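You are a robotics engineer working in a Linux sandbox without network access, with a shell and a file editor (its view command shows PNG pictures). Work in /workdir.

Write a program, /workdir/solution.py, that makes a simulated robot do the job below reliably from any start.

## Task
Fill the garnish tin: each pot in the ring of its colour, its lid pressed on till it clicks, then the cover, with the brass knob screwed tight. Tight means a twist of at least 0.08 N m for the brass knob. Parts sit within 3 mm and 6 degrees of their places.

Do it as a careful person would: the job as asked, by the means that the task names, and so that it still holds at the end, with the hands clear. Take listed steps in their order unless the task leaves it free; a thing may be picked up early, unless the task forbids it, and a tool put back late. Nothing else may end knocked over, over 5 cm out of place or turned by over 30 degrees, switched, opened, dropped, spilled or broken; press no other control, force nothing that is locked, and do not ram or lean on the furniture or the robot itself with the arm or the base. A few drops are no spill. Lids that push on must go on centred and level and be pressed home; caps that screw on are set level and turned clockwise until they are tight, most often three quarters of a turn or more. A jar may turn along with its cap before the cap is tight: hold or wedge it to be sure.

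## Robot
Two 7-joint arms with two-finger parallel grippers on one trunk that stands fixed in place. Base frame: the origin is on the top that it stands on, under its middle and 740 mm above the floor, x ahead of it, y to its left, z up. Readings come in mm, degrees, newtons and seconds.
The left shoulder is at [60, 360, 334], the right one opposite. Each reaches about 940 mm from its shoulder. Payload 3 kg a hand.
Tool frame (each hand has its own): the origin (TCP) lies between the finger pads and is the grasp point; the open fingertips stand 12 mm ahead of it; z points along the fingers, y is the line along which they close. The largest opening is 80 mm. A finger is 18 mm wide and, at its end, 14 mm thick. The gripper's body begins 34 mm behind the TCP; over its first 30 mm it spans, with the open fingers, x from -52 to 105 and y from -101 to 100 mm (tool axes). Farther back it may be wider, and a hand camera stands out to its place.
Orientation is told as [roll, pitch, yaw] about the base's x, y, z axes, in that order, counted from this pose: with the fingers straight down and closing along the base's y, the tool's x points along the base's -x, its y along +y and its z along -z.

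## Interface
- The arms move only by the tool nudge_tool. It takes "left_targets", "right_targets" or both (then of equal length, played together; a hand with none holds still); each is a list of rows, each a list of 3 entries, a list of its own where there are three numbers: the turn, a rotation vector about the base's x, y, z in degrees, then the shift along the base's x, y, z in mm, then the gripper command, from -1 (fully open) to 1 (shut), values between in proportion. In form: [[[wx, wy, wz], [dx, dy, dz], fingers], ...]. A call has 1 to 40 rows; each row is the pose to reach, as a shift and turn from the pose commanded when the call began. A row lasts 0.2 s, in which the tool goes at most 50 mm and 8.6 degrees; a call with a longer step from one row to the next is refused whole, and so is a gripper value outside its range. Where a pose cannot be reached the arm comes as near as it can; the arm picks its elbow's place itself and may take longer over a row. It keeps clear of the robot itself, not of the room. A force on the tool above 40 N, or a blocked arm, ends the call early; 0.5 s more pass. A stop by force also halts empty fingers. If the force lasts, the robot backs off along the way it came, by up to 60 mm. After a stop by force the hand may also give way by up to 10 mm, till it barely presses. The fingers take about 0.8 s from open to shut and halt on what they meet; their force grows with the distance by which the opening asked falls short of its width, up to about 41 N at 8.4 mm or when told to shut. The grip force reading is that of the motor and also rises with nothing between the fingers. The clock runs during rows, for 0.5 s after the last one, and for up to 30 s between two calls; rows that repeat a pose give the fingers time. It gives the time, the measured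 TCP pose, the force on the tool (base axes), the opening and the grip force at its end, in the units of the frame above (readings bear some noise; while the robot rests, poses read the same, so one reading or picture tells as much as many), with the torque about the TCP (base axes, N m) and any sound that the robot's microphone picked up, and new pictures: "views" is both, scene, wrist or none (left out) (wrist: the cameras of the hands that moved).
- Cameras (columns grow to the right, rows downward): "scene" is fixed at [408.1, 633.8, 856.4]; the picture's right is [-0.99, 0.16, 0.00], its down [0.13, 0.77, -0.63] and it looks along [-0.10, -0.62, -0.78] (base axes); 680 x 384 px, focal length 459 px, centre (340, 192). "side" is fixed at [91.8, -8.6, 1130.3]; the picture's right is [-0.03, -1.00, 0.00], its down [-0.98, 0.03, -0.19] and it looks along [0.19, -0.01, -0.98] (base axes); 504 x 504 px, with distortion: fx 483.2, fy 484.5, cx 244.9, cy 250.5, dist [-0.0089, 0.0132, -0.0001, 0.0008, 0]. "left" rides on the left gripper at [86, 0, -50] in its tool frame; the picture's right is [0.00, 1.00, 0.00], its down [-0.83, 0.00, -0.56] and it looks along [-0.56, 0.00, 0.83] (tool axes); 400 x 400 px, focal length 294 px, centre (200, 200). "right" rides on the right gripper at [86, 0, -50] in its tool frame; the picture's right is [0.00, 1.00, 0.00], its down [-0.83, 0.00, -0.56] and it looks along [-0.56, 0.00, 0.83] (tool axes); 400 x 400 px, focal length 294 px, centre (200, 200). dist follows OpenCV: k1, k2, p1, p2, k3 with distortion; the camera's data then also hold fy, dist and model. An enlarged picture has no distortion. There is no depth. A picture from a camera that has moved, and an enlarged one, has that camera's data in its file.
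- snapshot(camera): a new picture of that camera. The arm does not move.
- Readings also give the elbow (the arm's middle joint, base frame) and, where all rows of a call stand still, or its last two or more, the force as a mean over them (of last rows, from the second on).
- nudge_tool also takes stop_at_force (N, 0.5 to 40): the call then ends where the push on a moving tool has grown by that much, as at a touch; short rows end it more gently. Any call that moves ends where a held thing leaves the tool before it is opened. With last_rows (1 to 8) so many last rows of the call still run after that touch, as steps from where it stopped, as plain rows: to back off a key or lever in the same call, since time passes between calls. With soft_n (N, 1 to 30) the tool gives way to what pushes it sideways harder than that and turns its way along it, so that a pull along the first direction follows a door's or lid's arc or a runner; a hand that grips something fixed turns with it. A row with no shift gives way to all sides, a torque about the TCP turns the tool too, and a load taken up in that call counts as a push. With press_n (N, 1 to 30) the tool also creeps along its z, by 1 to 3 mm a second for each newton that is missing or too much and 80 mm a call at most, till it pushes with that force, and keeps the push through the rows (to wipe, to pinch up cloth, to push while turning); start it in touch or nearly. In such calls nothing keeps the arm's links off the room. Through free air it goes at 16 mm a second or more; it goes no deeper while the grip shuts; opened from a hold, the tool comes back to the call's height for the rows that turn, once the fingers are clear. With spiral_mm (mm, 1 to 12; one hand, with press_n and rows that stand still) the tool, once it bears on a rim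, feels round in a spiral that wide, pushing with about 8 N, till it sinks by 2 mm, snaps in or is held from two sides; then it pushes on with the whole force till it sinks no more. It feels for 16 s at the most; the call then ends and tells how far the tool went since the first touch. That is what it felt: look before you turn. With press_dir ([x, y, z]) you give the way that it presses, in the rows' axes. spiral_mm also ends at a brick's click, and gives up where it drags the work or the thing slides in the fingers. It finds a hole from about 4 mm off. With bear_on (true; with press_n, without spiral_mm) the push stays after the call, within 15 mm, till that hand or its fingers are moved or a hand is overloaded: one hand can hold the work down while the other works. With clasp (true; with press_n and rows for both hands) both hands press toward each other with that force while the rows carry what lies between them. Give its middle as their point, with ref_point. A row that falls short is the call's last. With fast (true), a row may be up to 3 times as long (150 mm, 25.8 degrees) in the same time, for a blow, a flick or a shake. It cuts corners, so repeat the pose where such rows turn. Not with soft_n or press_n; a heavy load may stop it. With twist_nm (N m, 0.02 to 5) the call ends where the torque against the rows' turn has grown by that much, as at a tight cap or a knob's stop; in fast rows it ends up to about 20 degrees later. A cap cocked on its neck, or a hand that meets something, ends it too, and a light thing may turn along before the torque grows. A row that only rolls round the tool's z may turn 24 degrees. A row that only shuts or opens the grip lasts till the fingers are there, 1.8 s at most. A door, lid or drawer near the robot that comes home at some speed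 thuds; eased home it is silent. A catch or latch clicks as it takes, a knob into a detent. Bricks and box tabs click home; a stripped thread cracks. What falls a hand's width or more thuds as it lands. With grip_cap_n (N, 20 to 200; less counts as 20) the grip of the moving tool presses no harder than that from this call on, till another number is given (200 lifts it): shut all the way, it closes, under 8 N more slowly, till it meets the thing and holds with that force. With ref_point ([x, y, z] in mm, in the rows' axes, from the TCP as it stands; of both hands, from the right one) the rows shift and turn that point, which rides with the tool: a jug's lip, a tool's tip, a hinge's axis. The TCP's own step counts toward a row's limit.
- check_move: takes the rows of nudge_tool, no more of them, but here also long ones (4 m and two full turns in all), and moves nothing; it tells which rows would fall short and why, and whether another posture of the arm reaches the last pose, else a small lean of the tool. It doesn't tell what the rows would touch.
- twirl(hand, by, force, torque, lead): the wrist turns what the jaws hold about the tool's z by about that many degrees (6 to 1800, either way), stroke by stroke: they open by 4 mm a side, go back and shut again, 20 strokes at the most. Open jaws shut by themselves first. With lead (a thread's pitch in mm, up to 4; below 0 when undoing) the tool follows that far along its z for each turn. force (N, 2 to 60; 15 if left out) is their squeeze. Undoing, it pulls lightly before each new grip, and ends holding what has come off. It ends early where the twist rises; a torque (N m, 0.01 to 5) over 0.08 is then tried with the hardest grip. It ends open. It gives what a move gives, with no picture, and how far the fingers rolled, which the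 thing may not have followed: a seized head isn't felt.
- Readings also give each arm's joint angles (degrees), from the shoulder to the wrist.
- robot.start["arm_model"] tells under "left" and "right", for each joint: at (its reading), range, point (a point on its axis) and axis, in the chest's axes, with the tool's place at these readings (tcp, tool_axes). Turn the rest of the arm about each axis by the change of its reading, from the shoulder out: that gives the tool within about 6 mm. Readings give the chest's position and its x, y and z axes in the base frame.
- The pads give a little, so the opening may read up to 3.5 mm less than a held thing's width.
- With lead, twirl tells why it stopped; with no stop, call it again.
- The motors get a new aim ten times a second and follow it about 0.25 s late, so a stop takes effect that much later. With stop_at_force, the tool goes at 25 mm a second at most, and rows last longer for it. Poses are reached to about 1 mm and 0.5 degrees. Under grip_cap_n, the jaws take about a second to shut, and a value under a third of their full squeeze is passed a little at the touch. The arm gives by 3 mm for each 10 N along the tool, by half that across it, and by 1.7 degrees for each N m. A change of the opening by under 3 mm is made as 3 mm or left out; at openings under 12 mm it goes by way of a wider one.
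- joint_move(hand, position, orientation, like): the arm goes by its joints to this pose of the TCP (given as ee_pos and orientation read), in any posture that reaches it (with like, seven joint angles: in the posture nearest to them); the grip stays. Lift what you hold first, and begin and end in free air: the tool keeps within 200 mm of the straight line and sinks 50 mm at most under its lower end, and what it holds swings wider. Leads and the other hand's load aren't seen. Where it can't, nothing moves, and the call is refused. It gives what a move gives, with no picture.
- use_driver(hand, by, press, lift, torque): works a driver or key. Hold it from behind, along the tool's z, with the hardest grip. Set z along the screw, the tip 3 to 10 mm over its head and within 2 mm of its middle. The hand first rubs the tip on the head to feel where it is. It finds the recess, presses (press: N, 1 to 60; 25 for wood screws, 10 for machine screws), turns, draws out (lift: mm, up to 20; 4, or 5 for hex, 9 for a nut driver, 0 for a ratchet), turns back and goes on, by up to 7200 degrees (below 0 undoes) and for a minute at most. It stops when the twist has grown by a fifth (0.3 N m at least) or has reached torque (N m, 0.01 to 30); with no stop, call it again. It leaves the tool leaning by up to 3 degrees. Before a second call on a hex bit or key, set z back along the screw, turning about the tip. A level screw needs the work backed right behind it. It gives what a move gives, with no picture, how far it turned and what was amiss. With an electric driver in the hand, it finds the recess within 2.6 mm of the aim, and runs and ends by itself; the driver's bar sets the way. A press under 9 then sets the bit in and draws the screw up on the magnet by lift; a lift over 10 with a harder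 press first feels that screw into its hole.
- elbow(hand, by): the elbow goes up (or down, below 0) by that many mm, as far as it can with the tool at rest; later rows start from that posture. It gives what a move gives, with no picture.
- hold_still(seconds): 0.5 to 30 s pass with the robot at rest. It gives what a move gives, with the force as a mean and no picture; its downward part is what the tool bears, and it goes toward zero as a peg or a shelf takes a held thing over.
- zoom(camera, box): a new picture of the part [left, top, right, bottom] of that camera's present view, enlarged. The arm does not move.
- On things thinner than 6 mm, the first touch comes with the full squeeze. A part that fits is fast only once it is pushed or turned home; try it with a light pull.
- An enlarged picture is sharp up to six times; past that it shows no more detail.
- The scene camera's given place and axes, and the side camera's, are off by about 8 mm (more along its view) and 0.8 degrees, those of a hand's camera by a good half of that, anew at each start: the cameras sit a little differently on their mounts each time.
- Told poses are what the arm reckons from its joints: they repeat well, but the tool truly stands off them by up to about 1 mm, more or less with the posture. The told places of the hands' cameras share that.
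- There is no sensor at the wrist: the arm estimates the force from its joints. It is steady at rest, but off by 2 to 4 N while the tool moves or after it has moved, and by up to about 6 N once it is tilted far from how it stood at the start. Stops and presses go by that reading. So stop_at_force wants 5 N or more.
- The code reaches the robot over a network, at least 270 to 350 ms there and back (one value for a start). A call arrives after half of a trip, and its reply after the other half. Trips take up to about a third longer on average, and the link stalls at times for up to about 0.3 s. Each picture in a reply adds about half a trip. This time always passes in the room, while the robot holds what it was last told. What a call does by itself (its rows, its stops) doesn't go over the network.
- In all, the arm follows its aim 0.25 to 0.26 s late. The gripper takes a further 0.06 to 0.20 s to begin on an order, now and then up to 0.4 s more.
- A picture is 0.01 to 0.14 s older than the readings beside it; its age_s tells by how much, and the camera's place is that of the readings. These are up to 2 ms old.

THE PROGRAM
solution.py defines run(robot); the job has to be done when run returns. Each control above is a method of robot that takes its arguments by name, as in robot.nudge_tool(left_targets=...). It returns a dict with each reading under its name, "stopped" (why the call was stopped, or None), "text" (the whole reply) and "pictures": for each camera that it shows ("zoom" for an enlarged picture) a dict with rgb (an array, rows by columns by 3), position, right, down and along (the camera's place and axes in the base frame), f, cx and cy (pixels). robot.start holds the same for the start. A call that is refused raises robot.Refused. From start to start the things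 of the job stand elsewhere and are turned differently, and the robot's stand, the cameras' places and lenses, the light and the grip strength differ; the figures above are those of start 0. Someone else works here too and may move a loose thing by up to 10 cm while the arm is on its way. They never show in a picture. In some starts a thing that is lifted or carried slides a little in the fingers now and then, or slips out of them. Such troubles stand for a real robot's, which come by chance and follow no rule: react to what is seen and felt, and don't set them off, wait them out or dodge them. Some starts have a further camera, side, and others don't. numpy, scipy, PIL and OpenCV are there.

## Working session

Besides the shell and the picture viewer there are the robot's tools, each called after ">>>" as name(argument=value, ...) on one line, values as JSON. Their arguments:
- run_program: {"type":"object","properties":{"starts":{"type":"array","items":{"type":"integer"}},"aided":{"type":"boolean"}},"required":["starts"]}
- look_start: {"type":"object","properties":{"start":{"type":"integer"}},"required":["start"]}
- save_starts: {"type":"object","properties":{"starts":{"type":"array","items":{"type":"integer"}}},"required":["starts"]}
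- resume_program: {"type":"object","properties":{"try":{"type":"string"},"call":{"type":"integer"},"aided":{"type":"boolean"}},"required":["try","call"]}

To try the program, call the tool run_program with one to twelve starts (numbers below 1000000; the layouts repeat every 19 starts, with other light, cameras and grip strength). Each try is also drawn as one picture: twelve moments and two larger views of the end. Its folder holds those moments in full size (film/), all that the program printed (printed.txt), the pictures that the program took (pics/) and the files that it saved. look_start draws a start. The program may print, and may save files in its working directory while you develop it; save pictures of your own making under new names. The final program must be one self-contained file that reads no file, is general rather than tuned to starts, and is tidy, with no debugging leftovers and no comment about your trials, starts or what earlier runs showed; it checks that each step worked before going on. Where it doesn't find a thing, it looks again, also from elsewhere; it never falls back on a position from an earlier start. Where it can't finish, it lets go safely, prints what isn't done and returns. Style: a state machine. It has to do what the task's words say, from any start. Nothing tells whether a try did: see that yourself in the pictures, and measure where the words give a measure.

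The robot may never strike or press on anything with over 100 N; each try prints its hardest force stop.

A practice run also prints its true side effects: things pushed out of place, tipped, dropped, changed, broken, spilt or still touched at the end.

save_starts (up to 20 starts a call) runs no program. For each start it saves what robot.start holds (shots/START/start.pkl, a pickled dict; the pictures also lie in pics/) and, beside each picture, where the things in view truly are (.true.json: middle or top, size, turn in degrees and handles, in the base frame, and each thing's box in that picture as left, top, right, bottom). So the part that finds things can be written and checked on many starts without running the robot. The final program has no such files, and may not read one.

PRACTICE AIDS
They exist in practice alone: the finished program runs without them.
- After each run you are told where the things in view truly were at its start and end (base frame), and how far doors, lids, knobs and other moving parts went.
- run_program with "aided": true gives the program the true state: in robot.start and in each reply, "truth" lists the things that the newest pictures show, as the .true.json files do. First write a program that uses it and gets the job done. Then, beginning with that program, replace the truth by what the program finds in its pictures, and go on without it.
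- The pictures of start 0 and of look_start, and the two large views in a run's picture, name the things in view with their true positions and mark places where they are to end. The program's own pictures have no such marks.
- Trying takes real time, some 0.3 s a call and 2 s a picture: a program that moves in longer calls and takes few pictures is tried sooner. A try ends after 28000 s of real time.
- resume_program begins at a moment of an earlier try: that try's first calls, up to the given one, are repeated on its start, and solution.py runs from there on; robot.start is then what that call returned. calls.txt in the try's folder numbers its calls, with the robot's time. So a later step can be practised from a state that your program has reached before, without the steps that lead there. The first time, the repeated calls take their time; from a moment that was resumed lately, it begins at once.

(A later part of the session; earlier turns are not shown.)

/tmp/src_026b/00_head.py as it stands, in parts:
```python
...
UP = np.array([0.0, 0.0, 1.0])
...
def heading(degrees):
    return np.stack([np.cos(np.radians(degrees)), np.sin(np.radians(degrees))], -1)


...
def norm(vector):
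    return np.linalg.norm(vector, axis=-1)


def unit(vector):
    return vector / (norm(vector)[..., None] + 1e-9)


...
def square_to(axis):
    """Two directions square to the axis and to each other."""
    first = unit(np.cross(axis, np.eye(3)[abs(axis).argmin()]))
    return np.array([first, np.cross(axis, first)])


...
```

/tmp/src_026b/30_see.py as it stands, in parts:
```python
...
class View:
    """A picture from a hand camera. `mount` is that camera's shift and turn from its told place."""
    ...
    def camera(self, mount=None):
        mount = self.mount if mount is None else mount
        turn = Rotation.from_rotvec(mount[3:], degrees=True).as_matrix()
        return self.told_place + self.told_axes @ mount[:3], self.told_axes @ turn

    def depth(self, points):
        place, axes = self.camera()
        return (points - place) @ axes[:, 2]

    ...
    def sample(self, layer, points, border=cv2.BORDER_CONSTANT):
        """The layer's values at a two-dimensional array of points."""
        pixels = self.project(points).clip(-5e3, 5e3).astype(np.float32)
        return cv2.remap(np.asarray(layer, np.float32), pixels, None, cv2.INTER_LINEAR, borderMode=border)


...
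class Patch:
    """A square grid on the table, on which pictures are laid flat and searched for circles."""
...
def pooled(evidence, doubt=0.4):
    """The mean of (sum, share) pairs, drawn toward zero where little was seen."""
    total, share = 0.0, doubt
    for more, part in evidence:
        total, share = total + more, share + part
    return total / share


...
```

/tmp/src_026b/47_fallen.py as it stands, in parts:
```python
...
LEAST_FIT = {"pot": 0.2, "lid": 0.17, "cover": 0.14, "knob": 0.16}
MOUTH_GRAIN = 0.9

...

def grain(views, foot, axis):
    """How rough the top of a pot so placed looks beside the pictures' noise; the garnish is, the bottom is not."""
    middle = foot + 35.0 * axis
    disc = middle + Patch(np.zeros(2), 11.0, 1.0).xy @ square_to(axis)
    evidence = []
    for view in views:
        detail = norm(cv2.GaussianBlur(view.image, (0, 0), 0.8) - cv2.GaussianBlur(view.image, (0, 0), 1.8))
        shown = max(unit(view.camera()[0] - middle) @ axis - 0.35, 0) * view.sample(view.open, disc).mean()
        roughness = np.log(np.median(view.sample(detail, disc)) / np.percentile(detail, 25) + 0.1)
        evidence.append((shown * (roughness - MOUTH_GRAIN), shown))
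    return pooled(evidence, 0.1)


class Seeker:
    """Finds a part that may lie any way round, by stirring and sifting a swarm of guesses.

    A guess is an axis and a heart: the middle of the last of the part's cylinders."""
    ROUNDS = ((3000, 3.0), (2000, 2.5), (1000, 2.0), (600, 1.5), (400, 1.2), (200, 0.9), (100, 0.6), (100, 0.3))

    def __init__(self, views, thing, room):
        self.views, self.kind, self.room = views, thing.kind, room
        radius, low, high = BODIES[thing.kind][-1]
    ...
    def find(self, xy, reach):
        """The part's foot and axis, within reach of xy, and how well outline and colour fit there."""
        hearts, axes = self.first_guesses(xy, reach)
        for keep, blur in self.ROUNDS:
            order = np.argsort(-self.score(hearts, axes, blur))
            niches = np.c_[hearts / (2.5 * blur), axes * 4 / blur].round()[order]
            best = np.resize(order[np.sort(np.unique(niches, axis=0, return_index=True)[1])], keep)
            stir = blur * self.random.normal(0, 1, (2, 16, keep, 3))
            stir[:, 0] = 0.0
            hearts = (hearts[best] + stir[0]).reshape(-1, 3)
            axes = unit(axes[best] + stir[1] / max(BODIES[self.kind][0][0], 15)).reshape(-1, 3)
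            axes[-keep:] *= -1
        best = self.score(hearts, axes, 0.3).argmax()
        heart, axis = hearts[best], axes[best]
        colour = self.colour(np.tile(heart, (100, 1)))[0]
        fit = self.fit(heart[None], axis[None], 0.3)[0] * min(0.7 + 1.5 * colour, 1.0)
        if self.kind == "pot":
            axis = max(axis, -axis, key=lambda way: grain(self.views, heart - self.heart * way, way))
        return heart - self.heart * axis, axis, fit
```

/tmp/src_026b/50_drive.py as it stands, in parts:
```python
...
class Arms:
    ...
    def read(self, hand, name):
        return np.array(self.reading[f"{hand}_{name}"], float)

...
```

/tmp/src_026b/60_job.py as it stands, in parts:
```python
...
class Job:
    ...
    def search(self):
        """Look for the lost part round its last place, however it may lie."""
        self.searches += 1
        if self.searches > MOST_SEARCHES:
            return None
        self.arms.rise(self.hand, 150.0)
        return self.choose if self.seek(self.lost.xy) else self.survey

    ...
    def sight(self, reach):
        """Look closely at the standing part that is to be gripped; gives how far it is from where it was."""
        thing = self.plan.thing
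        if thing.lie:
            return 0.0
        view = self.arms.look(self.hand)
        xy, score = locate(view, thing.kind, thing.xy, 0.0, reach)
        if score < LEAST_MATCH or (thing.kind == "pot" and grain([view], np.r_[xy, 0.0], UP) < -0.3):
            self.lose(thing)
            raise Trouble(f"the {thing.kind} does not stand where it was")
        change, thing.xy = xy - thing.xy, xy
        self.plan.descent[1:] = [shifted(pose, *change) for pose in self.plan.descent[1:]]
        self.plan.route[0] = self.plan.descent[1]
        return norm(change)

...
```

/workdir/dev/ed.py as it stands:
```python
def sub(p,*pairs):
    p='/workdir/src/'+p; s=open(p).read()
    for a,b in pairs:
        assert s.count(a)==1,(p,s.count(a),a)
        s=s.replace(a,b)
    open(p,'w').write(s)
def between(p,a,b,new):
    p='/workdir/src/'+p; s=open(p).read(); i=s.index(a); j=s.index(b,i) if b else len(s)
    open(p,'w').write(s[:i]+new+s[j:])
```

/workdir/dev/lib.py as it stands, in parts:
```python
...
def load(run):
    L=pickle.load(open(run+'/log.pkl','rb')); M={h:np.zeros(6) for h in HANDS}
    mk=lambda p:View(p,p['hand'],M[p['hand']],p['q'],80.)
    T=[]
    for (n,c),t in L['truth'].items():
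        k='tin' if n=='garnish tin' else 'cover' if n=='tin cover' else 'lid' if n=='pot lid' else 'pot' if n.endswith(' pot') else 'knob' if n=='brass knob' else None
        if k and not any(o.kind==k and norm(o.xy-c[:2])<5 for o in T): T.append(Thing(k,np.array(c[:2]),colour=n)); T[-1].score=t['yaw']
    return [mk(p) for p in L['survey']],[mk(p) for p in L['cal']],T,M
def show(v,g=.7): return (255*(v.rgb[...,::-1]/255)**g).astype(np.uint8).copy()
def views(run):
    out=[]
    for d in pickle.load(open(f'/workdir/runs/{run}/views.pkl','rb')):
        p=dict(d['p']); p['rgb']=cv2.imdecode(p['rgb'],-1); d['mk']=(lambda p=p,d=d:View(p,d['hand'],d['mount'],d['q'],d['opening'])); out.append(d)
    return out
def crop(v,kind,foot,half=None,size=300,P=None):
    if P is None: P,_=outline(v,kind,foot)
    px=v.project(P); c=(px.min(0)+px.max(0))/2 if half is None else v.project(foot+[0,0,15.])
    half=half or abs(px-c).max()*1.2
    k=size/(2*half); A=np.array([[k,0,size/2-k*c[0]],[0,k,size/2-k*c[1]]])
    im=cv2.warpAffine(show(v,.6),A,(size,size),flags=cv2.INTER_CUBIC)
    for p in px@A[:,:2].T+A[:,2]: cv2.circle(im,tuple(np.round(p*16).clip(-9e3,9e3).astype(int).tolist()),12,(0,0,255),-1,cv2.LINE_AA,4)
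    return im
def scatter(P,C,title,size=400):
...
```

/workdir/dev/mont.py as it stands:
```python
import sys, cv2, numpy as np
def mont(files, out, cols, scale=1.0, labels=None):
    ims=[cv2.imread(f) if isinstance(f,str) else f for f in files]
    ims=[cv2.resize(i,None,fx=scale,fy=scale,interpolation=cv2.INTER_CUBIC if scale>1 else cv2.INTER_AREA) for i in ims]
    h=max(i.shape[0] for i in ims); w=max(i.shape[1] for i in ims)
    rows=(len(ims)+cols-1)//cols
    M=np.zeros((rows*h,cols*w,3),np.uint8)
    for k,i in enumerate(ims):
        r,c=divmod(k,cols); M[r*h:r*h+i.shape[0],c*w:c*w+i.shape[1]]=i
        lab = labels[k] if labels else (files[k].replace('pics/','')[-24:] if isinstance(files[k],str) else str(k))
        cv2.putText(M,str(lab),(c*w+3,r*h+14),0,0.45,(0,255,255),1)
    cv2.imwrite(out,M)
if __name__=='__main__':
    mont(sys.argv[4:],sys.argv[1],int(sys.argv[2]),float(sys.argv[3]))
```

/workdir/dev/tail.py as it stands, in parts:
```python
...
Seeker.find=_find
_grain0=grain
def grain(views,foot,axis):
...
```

View /workdir/runs/027_start78/film.png

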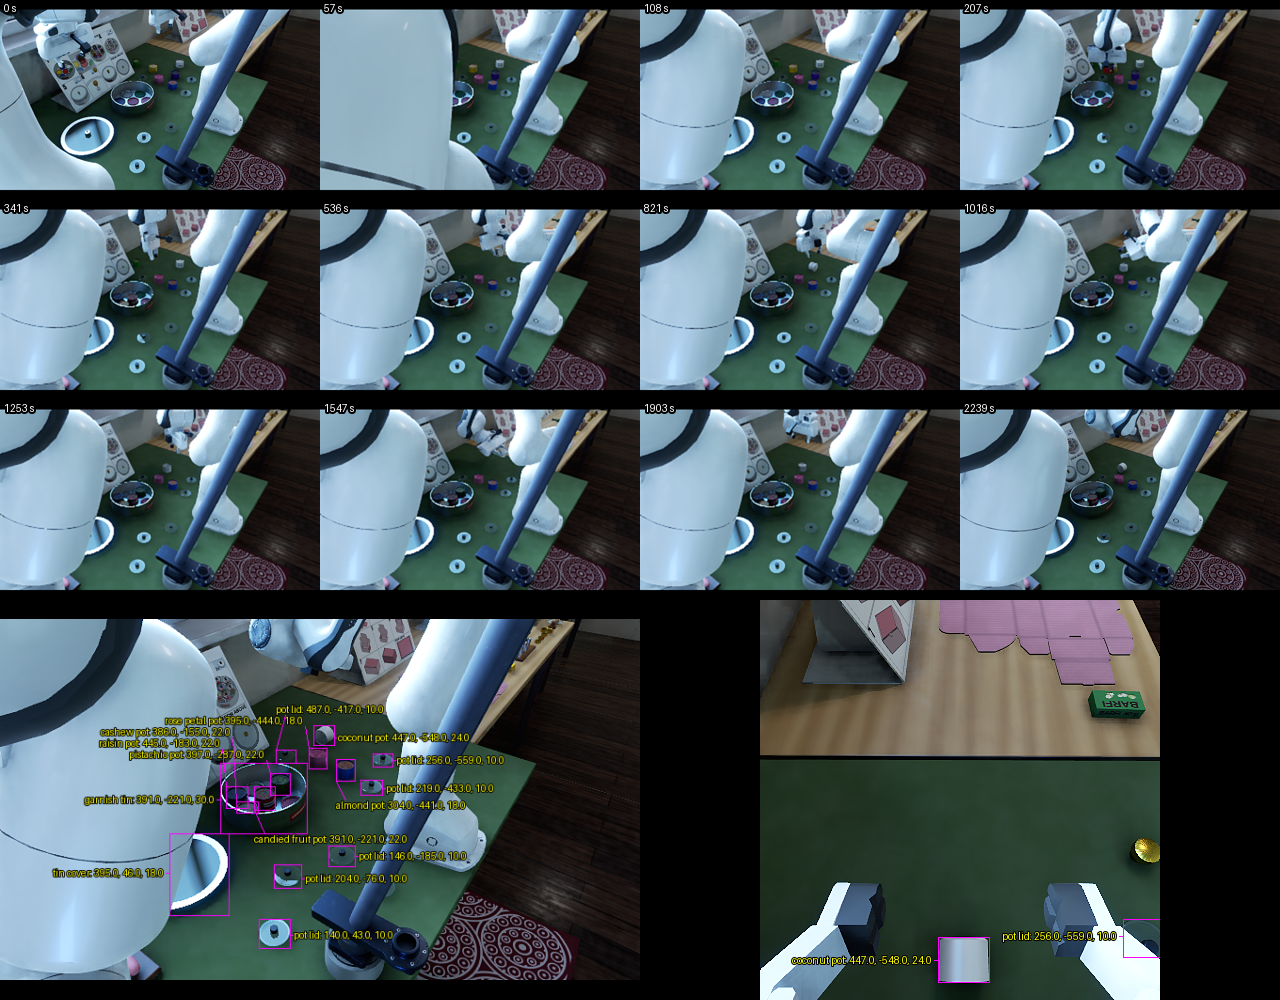

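```bash
cd /workdir; export OMP_NUM_THREADS=1; sed -n 252,300p runs/027_start78/log.txt | cut -c1-170 | grep -vE "joint" ; grep -n "grain" runs/027_start78/log.txt | head -60 | tr '\n' ' '; cat > dev/t50.py <<'P'
exec(open('/workdir/dev/lib.py').read())
run='027_start78'
V=views(run); L=open(f'/workdir/runs/{run}/log.txt').read().split('\n')
ims=[]; last=[]
for l in L:
    m=re.match(r'\s+\d+ view (\d+)',l)
    if m: last.append(int(m.group(1)))
    m=re.search(r'seeker pot (\d) views.* 15.0 -> foot \[([^\]]*)\] axis \[([^\]]*)\]',l)
    if m:
        foot,axis=[np.array(m.group(i).split(),float) for i in (2,3)]
        if abs(axis[2])>.9:
            c=foot+axis*18
            for i in (last[-1],last[-3]):
                ims.append(crop(V[i]['mk'](),'pot',np.r_[c[:2],0],size=200,P=np.array([c+[30,30,20],c-[30,30,20],c+[30,-30,20],c-[30,-30,20]])))
# the pot before it slipped
for i,d in enumerate(V):
    if d['state'] in('approach','grasp') and d['xy'] is not None and norm(d['xy']-[392,-659])<5:
        c=np.r_[d['xy'],18]; ims.insert(0,crop(d['mk'](),'pot',c,size=200,P=np.array([c+[30,30,20],c-[30,30,20],c+[30,-30,20],c-[30,-30,20]])))
while len(ims)%6: ims.append(ims[0]*0)
cv2.imwrite('/workdir/view/a.png',np.vstack([np.hstack(ims[i:i+6]) for i in range(0,len(ims),6)]))
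P
python3 dev/t50.py
```

```text
APPROACH [516s]
    160 nudge r  t382 [ 396.8 -288.   110.1  -84.9    0.1] F [-0.  1.  0.] Mz -0.17 op 64.0 q [  7  -4   5 166   2  19  96]  
    162 view 45 
      locate pot [ 392.25 -659.07] 0.0 14.0 -> [ 392.31 -658.55] 0.56
      grain 0.03
    163 check every row is in reach
GRASP [527s]
    164 nudge r  t387 [ 392.7 -658.2   62.3 -120.    -0.1] F [-0. -1.  2.] Mz 0.0 op 64.0 q [-39  17  -3 147   2  17  77]  
    165 view 46 
      locate pot [ 392.31 -658.55] 0.0 8.0 -> [ 392.25 -658.66] 0.55
      grain 0.16
    166 nudge r  t389 [ 392.6 -658.3   62.4 -120.     0.3] F [-0. -1.  2.] Mz 0.05 op 64.0 q [-40  17  -2 147   3  17  76]  
    167 nudge r {'stop_at_force': 8} t391 [ 391.8 -659.    30.  -120.    -0.1] F [0. 1. 2.] Mz 0.17 op 64.0 q [-39  22  -2 145   3  12  76]  
    168 nudge r {'grip_cap_n': 200} t393 [ 391.7 -659.    30.1 -120.    -0.1] F [0. 1. 2.] Mz 0.16 op 47.2 q [-39  22  -2 145   3  12  76]  
CARRY [534s]
    169 nudge r  t395 [ 396.3 -631.5   79.  -113.7   -0.2] F [-1. -0.  0.] Mz 0.05 op 10.5 q [-36  12  -2 150   1  18  74]  ['stopped in row 6 (right hand): the held thin
TROUBLE the part slipped out of the fingers
RECOVER [536s]
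    170 nudge r  t397 [ 396.3 -631.5   78.9 -113.8   -0.1] F [-1. -0.  0.] Mz 0.03 op 0.0 q [-36  12  -2 150   1  18  74]  
SEARCH [537s]
    171 nudge r  t398 [ 396.1 -631.5  149.8 -113.7   -0.1] F [ 1. -0. -0.] Mz -0.08 op 0.0 q [-35   0  -4 150   0  30  75]  
    172 nudge r  t401 [ 396.1 -631.4  150.  -113.7   -0.1] F [ 1. -0. -0.] Mz -0.11 op 80.0 q [-35   0  -4 150   0  30  75]  
    174 view 47 
    176 view 48 
    178 view 49 
    180 view 50 
      grain -0.42
      grain 0.0
      seeker pot 4 views at [ 396. -632.] 140.0 -> foot [ 389.9 -664.    38.8] axis [-0.04  0.01 -1.  ] lean 178 fit 0.41 5s
    181 nudge r  t425 [ 396.5 -616.8  199.8  -90.1   -0.2] F [ 0. -2.  1.] Mz -0.02 op 80.0 q [-33  -9  -4 151  -1  38  54]  
    184 view 51 
    187 view 52 
      grain 0.0
      grain -0.36
      seeker pot 6 views at [ 389. -664.] 15.0 -> foot [ 390.  -663.7   38.7] axis [-0.05  0.01 -1.  ] lean 177 fit 0.48 6s
CHOOSE [584s]
  plan white pot right grip [ 389. -664.   23.  334.  -12.] hover [ 389. -664.] to [ 390. -640.   34.  450.   62.] aside ring 6
APPROACH [586s]
    188 nudge r  t443 [ 345.  -656.5  136.    -9.7    0.1] F [1. 1. 2.] Mz -0.27 op 56.9 q [-16  -1 -30 154  -1  26 -36]  
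80:      grain 1.38 86:      grain 1.57 106:      grain 0.7 112:      grain 0.66 142:      grain -0.2 148:      grain -0.26 178:      grain 0.36 184:      grain 0.26 221:      grain 0.49 227:      grain 0.5 257:      grain 0.03 263:      grain 0.16 283:      grain -0.42 284:      grain 0.0 293:      grain 0.0 294:      grain -0.36 329:      grain 0.0 330:      grain -0.21 339:      grain -0.53 340:      grain 0.28 372:      grain -0.26 373:      grain 0.0 380:      grain 0.0 381:      grain -0.28 413:      grain 0.0 414:      grain -0.21 421:      grain 0.23 422:      grain -0.69 454:      grain -0.38 455:      grain 0.0 462:      grain 0.0 463:      grain -0.38 495:      grain 0.0 496:      grain -0.18 504:      grain 0.17 505:      grain -0.62 564:      grain 0.0 565:      grain -0.34 574:      grain 0.0 575:      grain -0.32 607:      grain 0.0 608:      grain -0.29 615:      grain -0.76 616:      grain 0.14 648:      grain 0.0 649:      grain -0.43 658:      grain -0.4 659:      grain 0.0 688:      grain 0.0 689:      grain -0.39 696:      grain -0.39 697:      grain 0.0 729:      grain -0.22 730:      grain 0.0 737:      grain -0.69 738:      grain 0.21 770:      grain -0.42 771:      grain 0.0 778:      grain 0.0 779:      grain -0.41 
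```

View /workdir/view/a.png

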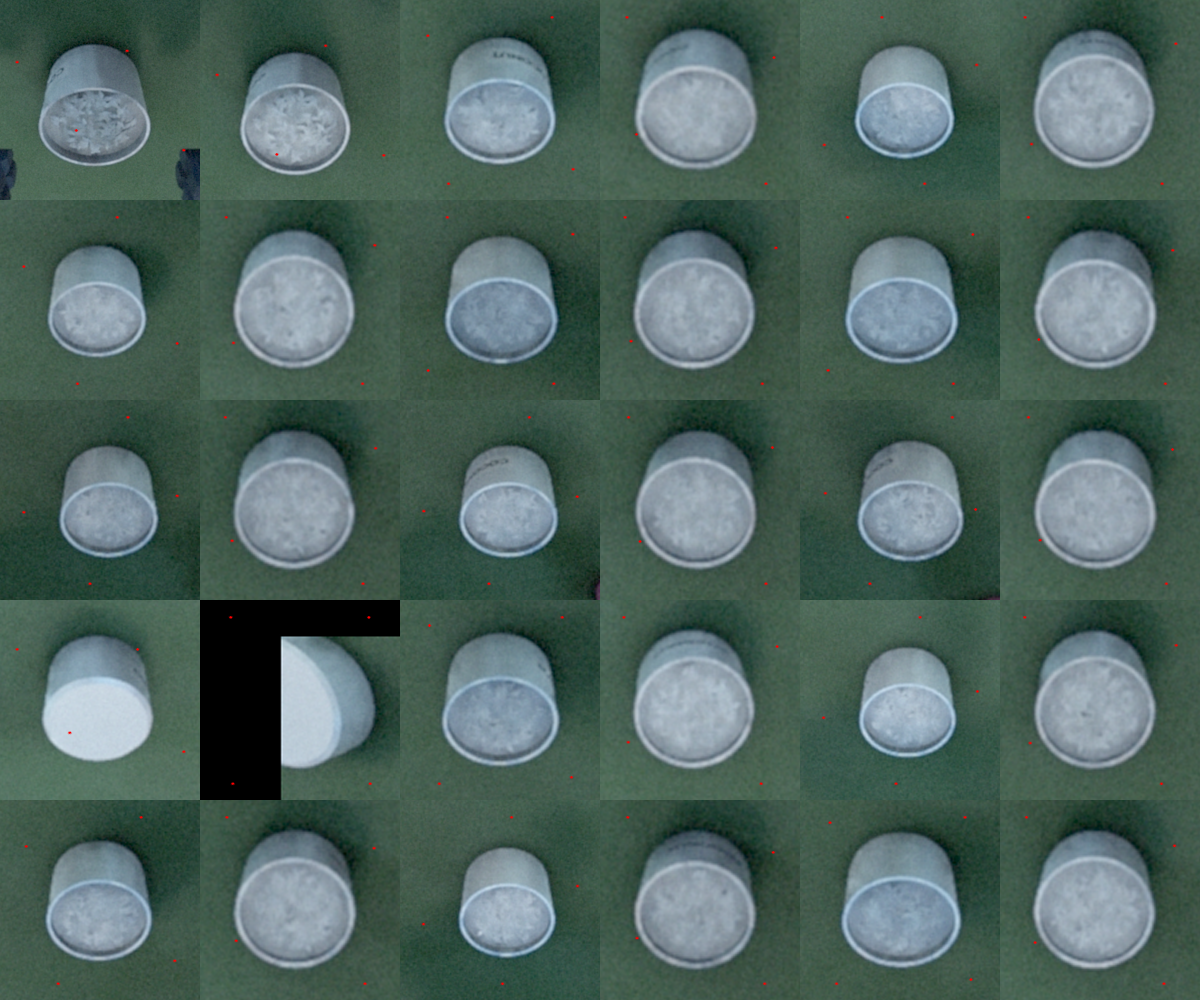

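```bash
cd /workdir; grep -l "grain\|GRAIN" dev/*.py; for f in $(grep -l "grain\|GRAIN" dev/t4*.py dev/t3*.py); do echo "== $f"; cat $f; done; cat dev/drops.py | head -50; ls runs | tr '\n' ' '
```

```text
dev/t40.py
dev/t42.py
dev/tail.py
== dev/t40.py
exec(open('/workdir/dev/drops.py').read().split("if __name__")[0])
def draw(v,kind,foot,axis,size=200,half=60):
    c=v.project(foot+axis*SHAPES[kind].height/2); half=170 if kind=='cover' else half; k=size/(2*half); A=np.array([[k,0,size/2-k*c[0]],[0,k,size/2-k*c[1]]])
    im=cv2.warpAffine(show(v,.6),A,(size,size),flags=cv2.INTER_CUBIC); u=unit(np.cross(axis,[.3,.5,.1])); w=np.cross(axis,u)
    for r,*zs in BODIES[kind]:
        for z,col in zip(zs,((255,255,0),(0,0,255))):
            for p in v.project(foot+z*axis+r*heading(np.arange(0,360,15))@[u,w])@A[:,:2].T+A[:,2]: cv2.circle(im,tuple(np.round(p*16).clip(-9e3,9e3).astype(int).tolist()),12,col,-1,cv2.LINE_AA,4)
    return im
def case(x):
    vs=[d['mk']() for d in x['V']]; kind=x['kind']; J=Job(type('R',(),{'start':{}})); room=J.room; room.things=[Thing(*t) for t in x['things']]; room.set_bare(pickle.load(open(glob.glob(x['run']+'/world*')[0],'rb'))[-1]); J.shown=x['shown']; J.covered=x['covered']; J.set_tin(x['tin'])
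    for v in vs:
        hide_furniture(v,room)
        for t in room.things: hide_outline(v,t.kind,np.r_[t.xy,0])
        for p,s in zip(ring_centres(x['tin']),x['shown']):
            for k in ('ring','pot','lid')[:('ring','pot','lid').index(s)+1]: hide_outline(v,k,np.r_[p,SEAT[k]])
        for o in x['before']:
            if o['t'] and o['kind']==kind and o['name'] in SOL: 
                f,a=SOL[o['name']]; v.hide((f+15*a)[None],[9. if kind=='lid' else 24.])
    room.things+=[Thing(o['kind'],np.array(o['t']['centre'][:2])) for o in x['before'] if o['t'] and norm(o['t']['centre'][:2]-x['tin'][:2])>110]
    return vs,Thing(kind,x['at'],x['colour']),room
SOL={}
if __name__=='__main__':
    D=[x for x in drops() if x['kind'] in sys.argv[1].split(',') or x['name'] in sys.argv[1].split(',')]; ims=[]; bad=0
    for x in D:
        vs,th,others=case(x); t0=time.time(); t=x['t']
        K=Seeker(vs,th,others); foot,axis,s=K.find(th.xy,140.); cue=K.colour(np.tile(foot+K.heart*axis,(100,1)))[0]
        for v in vs: v.hide([foot+axis*SHAPES[th.kind].height/2],[K.extent+2])
        K=Seeker(vs,th,others); f2,a2,s2=K.find(th.xy,140.); cue2=K.colour(np.tile(f2+K.heart*a2,(100,1)))[0]; vs=case(x)[0]
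        c=foot+axis*{'pot':18,'lid':10,'cover':18,'knob':13}[th.kind]; lean=np.degrees(np.arccos(axis[2]))
        e=norm(c-t['centre']) if t else -1; bad+=e>4
        print(f"{x['name']:5}{th.colour:7}{x['where']:6} s{s:.2f} c{cue:.2f} | next {s2:.2f} c{cue2:.2f} | err {e:.1f} lean {lean:.0f}/{t['tilt'] if t else '?'} {time.time()-t0:.1f}s",c.round(),*([np.round([grain(vs,foot,axis),grain(vs,foot+37.5*axis,-axis)],2)] if th.kind=='pot' else []),'BAD'*int(e>4),flush=True)
        SOL[x['name']]=(foot,axis)
        vs.sort(key=lambda v:norm(v.project(c)-[200,180]))
        im=draw(vs[0],th.kind,foot,axis); cv2.putText(im,x['name'],(2,12),0,.45,(0,255,255)); ims.append(im)
    while len(ims)%8: ims.append(ims[0]*0)
    cv2.imwrite('/workdir/view/'+os.environ.get('OUT','a')+'.png',np.vstack([np.hstack(ims[i:i+8]) for i in range(0,len(ims),8)])); print('bad',bad)
== dev/t42.py
exec(open('/workdir/dev/lib.py').read())
R={}
for run in sorted(glob.glob('/workdir/runs/0[12][890]_start*')):
    if not os.path.exists(run+'/views.pkl'): continue
    out=[]
    for d in views(run.split('/')[-1]):
        if d['state'] in('approach','grasp') and d['kind']=='pot':
            v=d['mk'](); xy,s=locate(v,'pot',d['xy'],0.,14.)
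            if s<LEAST_MATCH: continue
            T=[(norm(np.array(c[:2])-xy),n) for n,c in d['truth'] if n.endswith(' pot')]
            n=min(T)[1] if T else '?'
            g=grain([v],np.r_[xy,0],UP); R.setdefault(n,[]).append(g); out.append(g)
    print(run[-11:],np.round(np.sort(out)[:4],2))
for n,g in R.items(): print(n,len(g),np.round(np.percentile(g,[0,5,50,100]),2))
exec(open('/workdir/dev/lib.py').read())
NAME={'red':'candied','green':'pistachio','white':'coconut','purple':'raisin','yellow':'cashew','blue':'almond','pink':'rose'}
def drops(pattern='022_*'):
    out=[]
    for d in sorted(glob.glob('/workdir/runs/'+pattern)):
        if not os.path.exists(d+'/drops.pkl'): continue
        D=pickle.load(open(d+'/drops.pkl','rb')); V=views(d.split('/')[-1]); before=[]
        for i,x in enumerate(D):
            T={tuple(t['centre']):t for k in x['views'] for t in V[k]['full'] if t['name'].split()[-1]==x['kind'] and (x['kind']!='pot' or t['name'].startswith(NAME[x['colour']]))}
            T=list(T.values())
            if x['kind']=='lid':
                known=[np.r_[xy,10] for k,xy,c in x['things'] if k=='lid']+[np.r_[p,44] for p,s in zip(ring_centres(x['tin']),x['shown']) if s=='lid']+before
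                T=[t for t in T if all(norm(t['centre']-k)>4.5 for k in known)]
            t=min(T,key=lambda t:norm(t['centre'][:2]-x['at'])) if T else None
            x['before']=[o for o in out if o['run']==d]
            if t and x['kind']=='lid': before.append(np.array(t['centre']))
            x.update(t=t,run=d,name=f"{d.split('start')[-1]}.{i}",V=[V[k] for k in x['views']]); out.append(x)
    return out
if __name__=='__main__':
    D=[x for x in drops() if x['kind'] in sys.argv[1].split(',')]; ims=[]
    for x in D:
        t=x['t']; c=np.array(t['centre']) if t else np.r_[x['at'],20.]
        print(x['name'],x['colour'],x['where'],t and (t['centre'],t['tilt'],round(norm(c[:2]-x['at']))),end=' | ')
        vs=[d['mk']() for d in x['V']]; vs.sort(key=lambda v:norm(v.project(c)-[200,180]))
        for v in vs[:2]:
            im=crop(v,'pot',c-[0,0,15],half=(60 if t and x['kind']!='cover' else 170),size=200,P=c[None]); cv2.putText(im,x['name'],(2,12),0,.45,(0,255,255)); ims.append(im)
    while len(ims)%8: ims.append(ims[0]*0)
    cv2.imwrite('/workdir/view/a.png',np.vstack([np.hstack(ims[i:i+8]) for i in range(0,len(ims),8)]))
002_start0 003_start0 004_start0 005_start0 006_start0 007_start0 008_start0 009_start0 010_start13 011_start19 011_start20 011_start21 011_start22 011_start23 011_start24 011_start25 011_start26 011_start27 012_start28 012_start29 012_start30 012_start31 012_start33 012_start34 012_start35 012_start36 012_start37 013_start0 013_start4 014_start0 015_start0 016_start0 016_start1 016_start3 016_start5 017_start0 017_start19 017_start38 018_start39 018_start41 018_start42 018_start43 018_start44 018_start46 018_start47 018_start48 019_start42 019_start46 019_start47 019_start48 020_start40 020_start49 020_start50 020_start51 020_start52 020_start53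 020_start54 020_start55 020_start56 020_start57 021_start57 022_start1 022_start10 022_start3 022_start4 022_start5 022_start6 022_start8 022_start9 023_start58 023_start59 023_start60 023_start76 024_start10 024_start11 024_start12 024_start3 024_start4 024_start5 024_start6 024_start7 024_start8 024_start9 025_start61 025_start62 025_start63 025_start64 025_start65 025_start66 025_start67 025_start68 025_start69 025_start70 025_start71 025_start72 026_start1 026_start11 026_start12 026_start2 026_start3 026_start5 026_start6 026_start7 026_start8 026_start9 027_start73 027_start74 027_start75 027_start77 027_start78 027_start79 027_start80 027_start95 
```

```bash
cd /workdir; export OMP_NUM_THREADS=1; cat > dev/t51.py <<'P'
exec(open('/workdir/dev/lib.py').read())
S=[]
def pack(d): return dict(p={**d['p'],'rgb':cv2.imencode('.png',d['p']['rgb'])[1]},hand=d['hand'],mount=d['mount'],q=d['q'],opening=d['opening'])
for run in sorted(glob.glob('/workdir/runs/02[03-7]_start*')+glob.glob('/workdir/runs/018_start*')):
    if not os.path.exists(run+'/views.pkl'): continue
    name=run.split('/')[-1]; V=views(name); last=[]; col=''
    for l in open(run+'/log.txt'):
        m=re.match(r'\s+plan (\w*) pot',l)
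        if m: col=m.group(1)
        m=re.match(r'\s+\d+ view (\d+)',l)
        if m: last.append(int(m.group(1)))
        m=re.search(r'seeker pot (\d) views.* 15.0 -> foot \[([^\]]*)\] axis \[([^\]]*)\].* fit ([\d.]+)',l)
        if m and float(m.group(4))>.2:
            foot,axis=[np.array(m.group(i).split(),float) for i in (2,3)]
            S.append(dict(run=name,type='seek',colour=col,foot=foot,axis=unit(axis),views=[pack(V[i]) for i in last[-int(m.group(1)):]]))
        m=re.search(r'locate pot \[[^\]]*\] 0.0 (14|8).0 -> \[([^\]]*)\] ([\d.]+)',l)
        if m and float(m.group(3))>.2 and V[last[-1]]['state'] in('approach','grasp'):
            S.append(dict(run=name,type='sight',colour=col,foot=np.r_[np.array(m.group(2).split(),float),0],axis=UP,views=[pack(V[last[-1]])]))
pickle.dump(S,open('/tmp/mouth.pkl','wb')); print(len(S),sum(s['type']=='seek' for s in S))
P
python3 dev/t51.py; ls -la /tmp/mouth.pkl
cat > dev/t52.py <<'P'
exec(open('/workdir/dev/lib.py').read())
S=pickle.load(open('/tmp/mouth.pkl','rb'))
def mk(d): return View({**d['p'],'rgb':cv2.imdecode(d['p']['rgb'],-1)},d['hand'],d['mount'],d['q'],d['opening'])
if __name__=='__main__':
  ims=[]
  for i,s in enumerate([s for s in S if s['type']=='seek']):
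    vs=[mk(d) for d in s['views']]; heart=s['foot']+18.75*s['axis']
    for way in (s['axis'],-s['axis']):
        mid=heart+17.75*way; disc=mid+Patch(np.zeros(2),30.,.8).xy@square_to(way)
        w=[max(unit(v.camera()[0]-mid)@way-.35,0)*v.sample(v.open,disc).mean()**3/v.depth(mid) for v in vs]
        if max(w)<=0: im=np.zeros((77,77,3),np.uint8)
        else: v=vs[int(np.argmax(w))]; im=v.sample(show(v,.6),disc).astype(np.uint8)
        if way is s['axis']: cv2.putText(im,str(i),(0,10),0,.4,(0,255,255))
        ims.append(im)
    ims[-1]=np.hstack([ims[-1],np.zeros((77,6,3),np.uint8)])
  ims=[np.hstack(ims[i:i+2]) for i in range(0,len(ims),2)]
  while len(ims)%8: ims.append(ims[0]*0)
  cv2.imwrite('/workdir/view/a.png',np.vstack([np.hstack(ims[i:i+8]) for i in range(0,len(ims),8)]))
P
python3 dev/t52.py
```

```text
1406 136
-rw-r--r-- 1 agent agent 516403797 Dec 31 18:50 /tmp/mouth.pklTraceback (most recent call last):
  File "/workdir/dev/t52.py", line 10, in <module>
    w=[max(unit(v.camera()[0]-mid)@way-.35,0)*v.sample(v.open,disc).mean()**3/v.depth(mid) for v in vs]
                                              ~~~~~~~~^^^^^^^^^^^^^
  File "/workdir/src/30_see.py", line 86, in sample
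    return cv2.remap(np.asarray(layer, np.float32), pixels, None, cv2.INTER_LINEAR, borderMode=border)
           ~~~~~~~~~^^^^^^^^^^^^^^^^^^^^^^^^^^^^^^^^^^^^^^^^^^^^^^^^^^^^^^^^^^^^^^^^^^^^^^^^^^^^^^^^^^
cv2.error: OpenCV(4.12.0) /io/opencv/modules/imgproc/src/imgwarp.cpp:1713: error: (-215:Assertion failed) dst.cols < SHRT_MAX && dst.rows < SHRT_MAX && src.cols < SHRT_MAX && src.rows < SHRT_MAX in function 'remap'
```

View /workdir/view/a.png

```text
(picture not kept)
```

```bash
cd /workdir; export OMP_NUM_THREADS=1; sed -i "s/dict(p={\*\*d\['p'\],'rgb':cv2.imencode('.png',d\['p'\]\['rgb'\])\[1\]}/dict(p=d['p']/" dev/t51.py; python3 dev/t51.py;  python3 dev/t52.py
```

```text
1406 136
```

View /workdir/view/a.png

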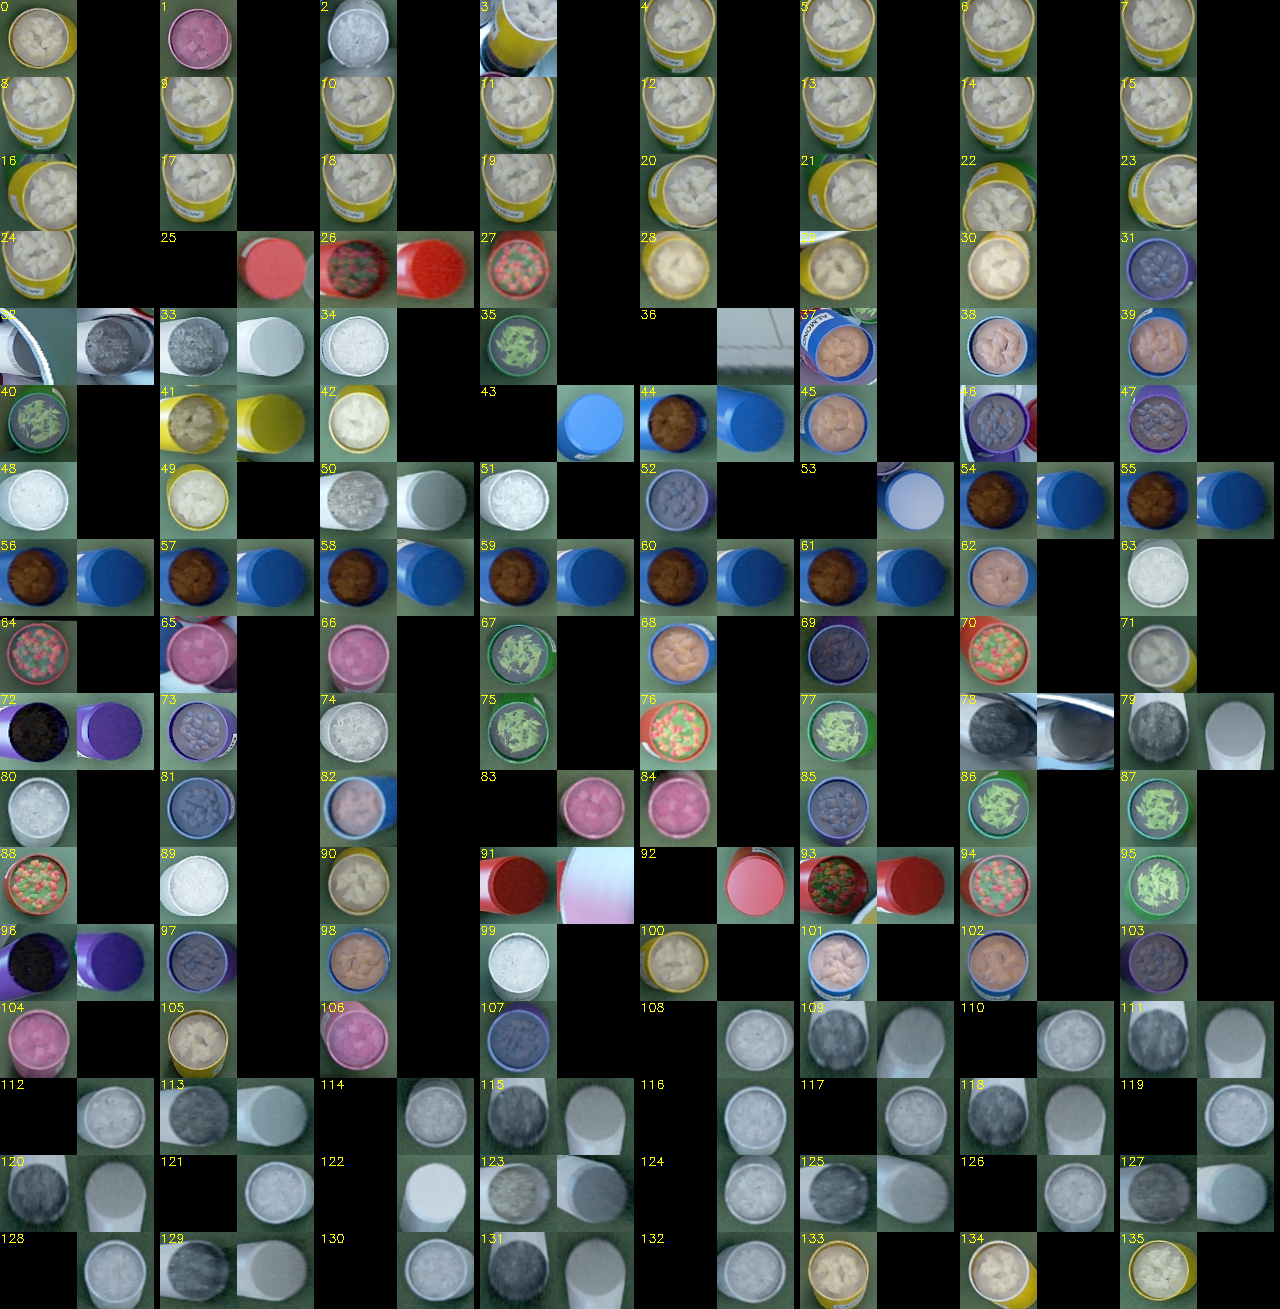

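```bash
cd /workdir; export OMP_NUM_THREADS=1; cat > dev/t53.py <<'P'
exec(open('/workdir/dev/t52.py').read().split("if __name__")[0])
FLIP={32,83,91,108,110,112,114,116,117,119,121,124,126,128,130,132}; SKIP=set(range(3,25))|{36}
def cases():
    for i,s in enumerate([s for s in S if s['type']=='seek']):
        if i in SKIP: continue
        heart=s['foot']+18.75*s['axis']; a=-s['axis'] if i in FLIP else s['axis']
        yield f'k{i}',s['colour'],[mk(d) for d in s['views']],heart,a
    for i,s in enumerate([s for s in S if s['type']=='sight']):
        if i%3==0 or s['colour'] in('white','pink','yellow'): yield f's{i}',s['colour'],[mk(d) for d in s['views']],s['foot']+18.75*UP,UP
def feats(v,heart,way):
    mid=heart+17.75*way; B=square_to(way); shown=unit(v.camera()[0]-mid)@way
    radii=np.arange(16,29,.25); ang=np.arange(0,360,3.)
    P=mid+(radii[None,:,None]*heading(ang)[:,None])@B
    op=v.sample(v.open,mid+Patch(np.zeros(2),15.,1.).xy@B).mean()
    if shown<.4 or op<.8: return None
    pr=v.sample(v.image,P).mean(2); pr=ndimage.uniform_filter1d(pr,7,0,mode='wrap')
    k=8
    ridge=np.minimum(pr[:,k:-k]-pr[:,:-2*k],pr[:,k:-k]-pr[:,2*k:]); r=radii[k:-k]
    ri=ridge[:,abs(r-23.3)<1.8].max(1)
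    disc=Patch(np.zeros(2),20.,.5).xy; im=v.sample(v.image,mid+disc@B); m=(norm(disc)<19).astype(np.float32)
    bl=lambda s:cv2.GaussianBlur(im*m[...,None],(0,0),s)/(cv2.GaussianBlur(m,(0,0),s)[...,None]+1e-6)
    d=norm(bl(2.)-bl(6.))[m>0]
    g=grain([v],mid-36.5*way,way)
    return np.median(ri),np.log10(np.sqrt((d**2).mean())),g/(max(shown-.35,0)/(max(shown-.35,0)+.1)),shown,v.depth(mid)
if __name__=='__main__':
    R=[]
    for n,col,vs,heart,a in cases():
        for lab,way in ((1,a),(0,-a)):
            for v in vs:
                f=feats(v,heart,way)
                if f: R.append((n,col,lab,abs(a[2])>.7,*f))
    pickle.dump(R,open('/tmp/R.pkl','wb'))
    X=np.array([r[4:] for r in R]); C=[((0,150,0) if r[3] else (200,200,0)) if r[2] else ((0,0,255) if r[3] else (255,0,255)) for r in R]
    cv2.imwrite('/workdir/view/a.png',np.hstack([scatter(np.c_[X[:,0].clip(-.1,.4)*300,X[:,1]*100],C,'x ridge*300, y log contrast*100',600),scatter(np.c_[X[:,0].clip(-.1,.4)*300,X[:,2]*50],C,'x ridge*300, y grain*50',600)]))
P
python3 dev/t53.py
```

```text
(no output)
```

View /workdir/view/a.png

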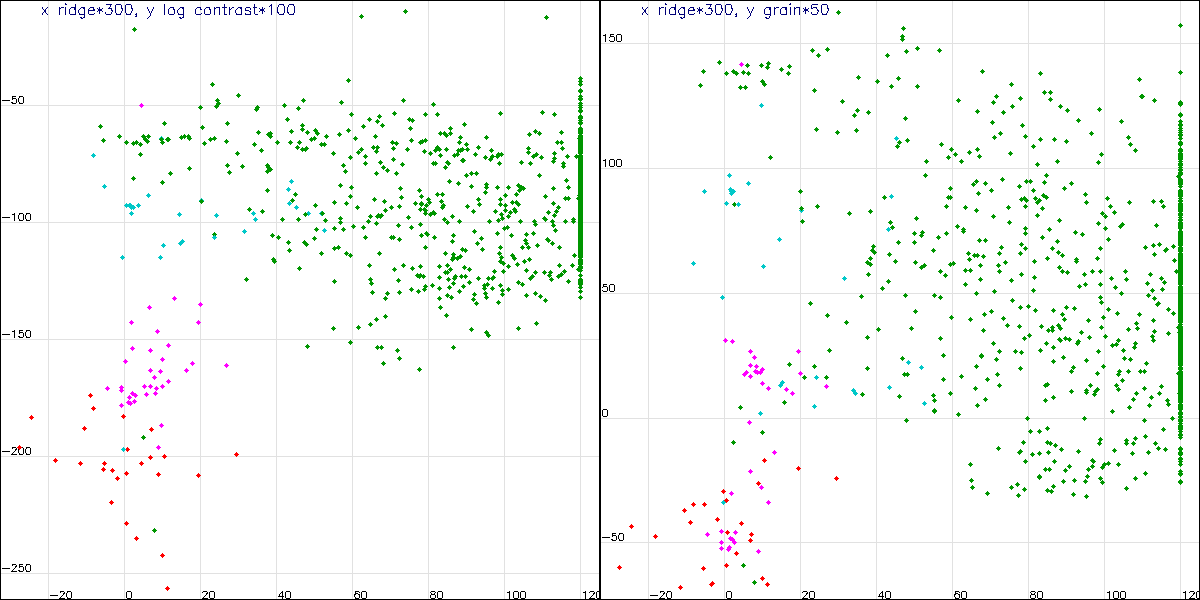

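```bash
cd /workdir; export OMP_NUM_THREADS=1; cp -r src /tmp/src_027; python3 - <<'P'
exec(open('dev/ed.py').read())
between('47_fallen.py',"def grain(","class Seeker",'''def openness(views, foot, axis):
    """Above zero if the top of a pot so placed shows garnish and a bright rim; below, if it is a flat bottom."""
    middle, plane = foot + 36.5 * axis, square_to(axis)
    face = middle + Patch(np.zeros(2), 14.0, 0.5).xy @ plane
    spokes = middle + np.arange(19.5, 27.1, 0.25)[:, None] * heading(np.arange(0, 360, 3))[:, None] @ plane
    evidence = []
    for view in views:
        flat = view.sample(view.image, face)
        contrast = np.median(norm(cv2.GaussianBlur(flat, (0, 0), 2) - cv2.GaussianBlur(flat, (0, 0), 6)))
        profile = ndimage.uniform_filter1d(view.sample(view.image, spokes).mean(2), 7, 0, mode="wrap")
        rim = np.median((profile[:, 8:-8] - np.maximum(profile[:, :-16], profile[:, 16:])).max(1))
        shown = max(unit(view.camera()[0] - middle) @ axis - 0.35, 0) * view.sample(view.open, face).mean() ** 4
        clue = np.log10(contrast / FLAT_CONTRAST + 0.1) + 2 * np.clip(rim, 0, 0.25)
        evidence.append((shown * np.clip(clue, -0.6, 0.6), shown))
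    return pooled(evidence, 0.1)


''')
sub('47_fallen.py',("MOUTH_GRAIN = 0.9","FLAT_CONTRAST = 0.03"),("key=lambda way: grain(","key=lambda way: openness("))
sub('60_job.py',("grain([view], np.r_[xy, 0.0], UP) < -0.3","openness([view], np.r_[xy, 0.0], UP) < -0.05"))
P
sed -i 's/_grain0=grain/_grain0=openness/; s/^def grain(/def openness(/; s/      grain/      openness/' dev/tail.py; sed -i 's/grain(/openness(/g' dev/t40.py dev/t42.py
cat > dev/t54.py <<'P'
exec(open('/workdir/dev/t53.py').read().split("def feats")[0])
K=[];Si=[]
for n,col,vs,heart,a in cases():
    m,b=[float(openness(vs,heart-18.75*w,w)) for w in (a,-a)]
    (K if n[0]=='k' else Si).append((round(m-b,2),n,col,'stand' if abs(a[2])>.7 else 'lie',round(m,2),round(b,2)))
for k in sorted(K)[:16]: print(k)
print('upturned',[k for k in K if k[1] in('k25','k43','k53','k92','k122')])
print('sights',sorted(Si)[:10],len(Si))
P
python3 dev/t54.py
```

```text
(-0.19, 'k91', 'red', 'lie', -0.29, -0.1)
(0.01, 'k32', 'white', 'lie', 0.42, 0.41)
(0.2, 'k96', 'purple', 'lie', 0.12, -0.07)
(0.26, 'k26', 'red', 'lie', 0.4, 0.14)
(0.26, 'k63', 'white', 'stand', 0.26, 0.0)
(0.26, 'k72', 'purple', 'lie', 0.22, -0.03)
(0.26, 'k89', 'white', 'stand', 0.26, 0.0)
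(0.29, 'k48', 'white', 'stand', 0.29, 0.0)
(0.3, 'k78', 'white', 'lie', 0.3, -0.0)
(0.3, 'k99', 'white', 'stand', 0.3, 0.0)
(0.31, 'k123', 'white', 'lie', 0.21, -0.1)
(0.35, 'k25', 'red', 'stand', 0.0, -0.35)
(0.36, 'k41', 'yellow', 'lie', 0.4, 0.04)
(0.38, 'k58', 'blue', 'lie', 0.29, -0.09)
(0.39, 'k127', 'white', 'lie', 0.19, -0.2)
(0.39, 'k34', 'white', 'stand', 0.39, 0.0)
upturned [(0.35, 'k25', 'red', 'stand', 0.0, -0.35), (0.52, 'k43', 'blue', 'stand', 0.0, -0.52), (0.46, 'k53', 'blue', 'stand', 0.0, -0.46), (0.47, 'k92', 'red', 'stand', 0.0, -0.47), (0.49, 'k122', 'white', 'stand', 0.0, -0.49)]
sights [(-0.49, 's148', 'white', 'stand', -0.49, 0.0), (-0.34, 's149', 'white', 'stand', -0.34, 0.0), (-0.26, 's489', 'yellow', 'stand', -0.26, 0.0), (-0.15, 's486', 'yellow', 'stand', -0.15, 0.0), (0.0, 's1098', 'red', 'stand', 0.0, 0.0), (0.0, 's147', 'white', 'stand', 0.0, 0.0), (0.0, 's465', 'pink', 'stand', 0.0, 0.0), (0.0, 's681', 'white', 'stand', 0.0, 0.0), (0.0, 's796', 'pink', 'stand', 0.0, 0.0), (0.0, 's972', 'green', 'stand', 0.0, 0.0)] 781
```

```bash
cd /workdir; export OMP_NUM_THREADS=1; cat > dev/t55.py <<'P'
exec(open('/workdir/dev/t53.py').read().split("def feats")[0])
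Si=[s for s in S if s['type']=='sight']; Ks=[s for s in S if s['type']=='seek']
O=[float(openness([mk(s['views'][0])],s['foot'],UP)) for s in Si]; order=np.argsort(O); print(np.round(np.sort(O)[:30],2),len(O))
ims=[]
box=lambda c:np.array([c+[34,34,20],c-[34,34,20],c+[34,-34,20],c-[34,-34,20]])
for i in order[:14]:
    s=Si[i]; c=s['foot']+18*UP; im=crop(mk(s['views'][0]),'pot',c,size=170,P=box(c)); cv2.putText(im,f"{s['run'][:3]}_{s['run'][9:]} {O[i]:.2f}",(0,12),0,.45,(0,255,255)); ims.append(im)
for k in (91,32):
    s=Ks[k]; c=s['foot']+18*s['axis']; row=[crop(mk(d),'pot',c,size=170,P=box(c)) for d in s['views']]; ims+=(row+[row[0]*0]*7)[:7]
cv2.imwrite('/workdir/view/a.png',np.vstack([np.hstack(ims[i:i+7]) for i in range(0,len(ims),7)]))
P
python3 dev/t55.py
```

```text
[-0.49 -0.34 -0.26 -0.15  0.    0.    0.    0.    0.    0.    0.    0.    0.    0.    0.02  0.12  0.12  0.12  0.15  0.16  0.17  0.19  0.2   0.2   0.2   0.21  0.21  0.22  0.22  0.22] 1270
```

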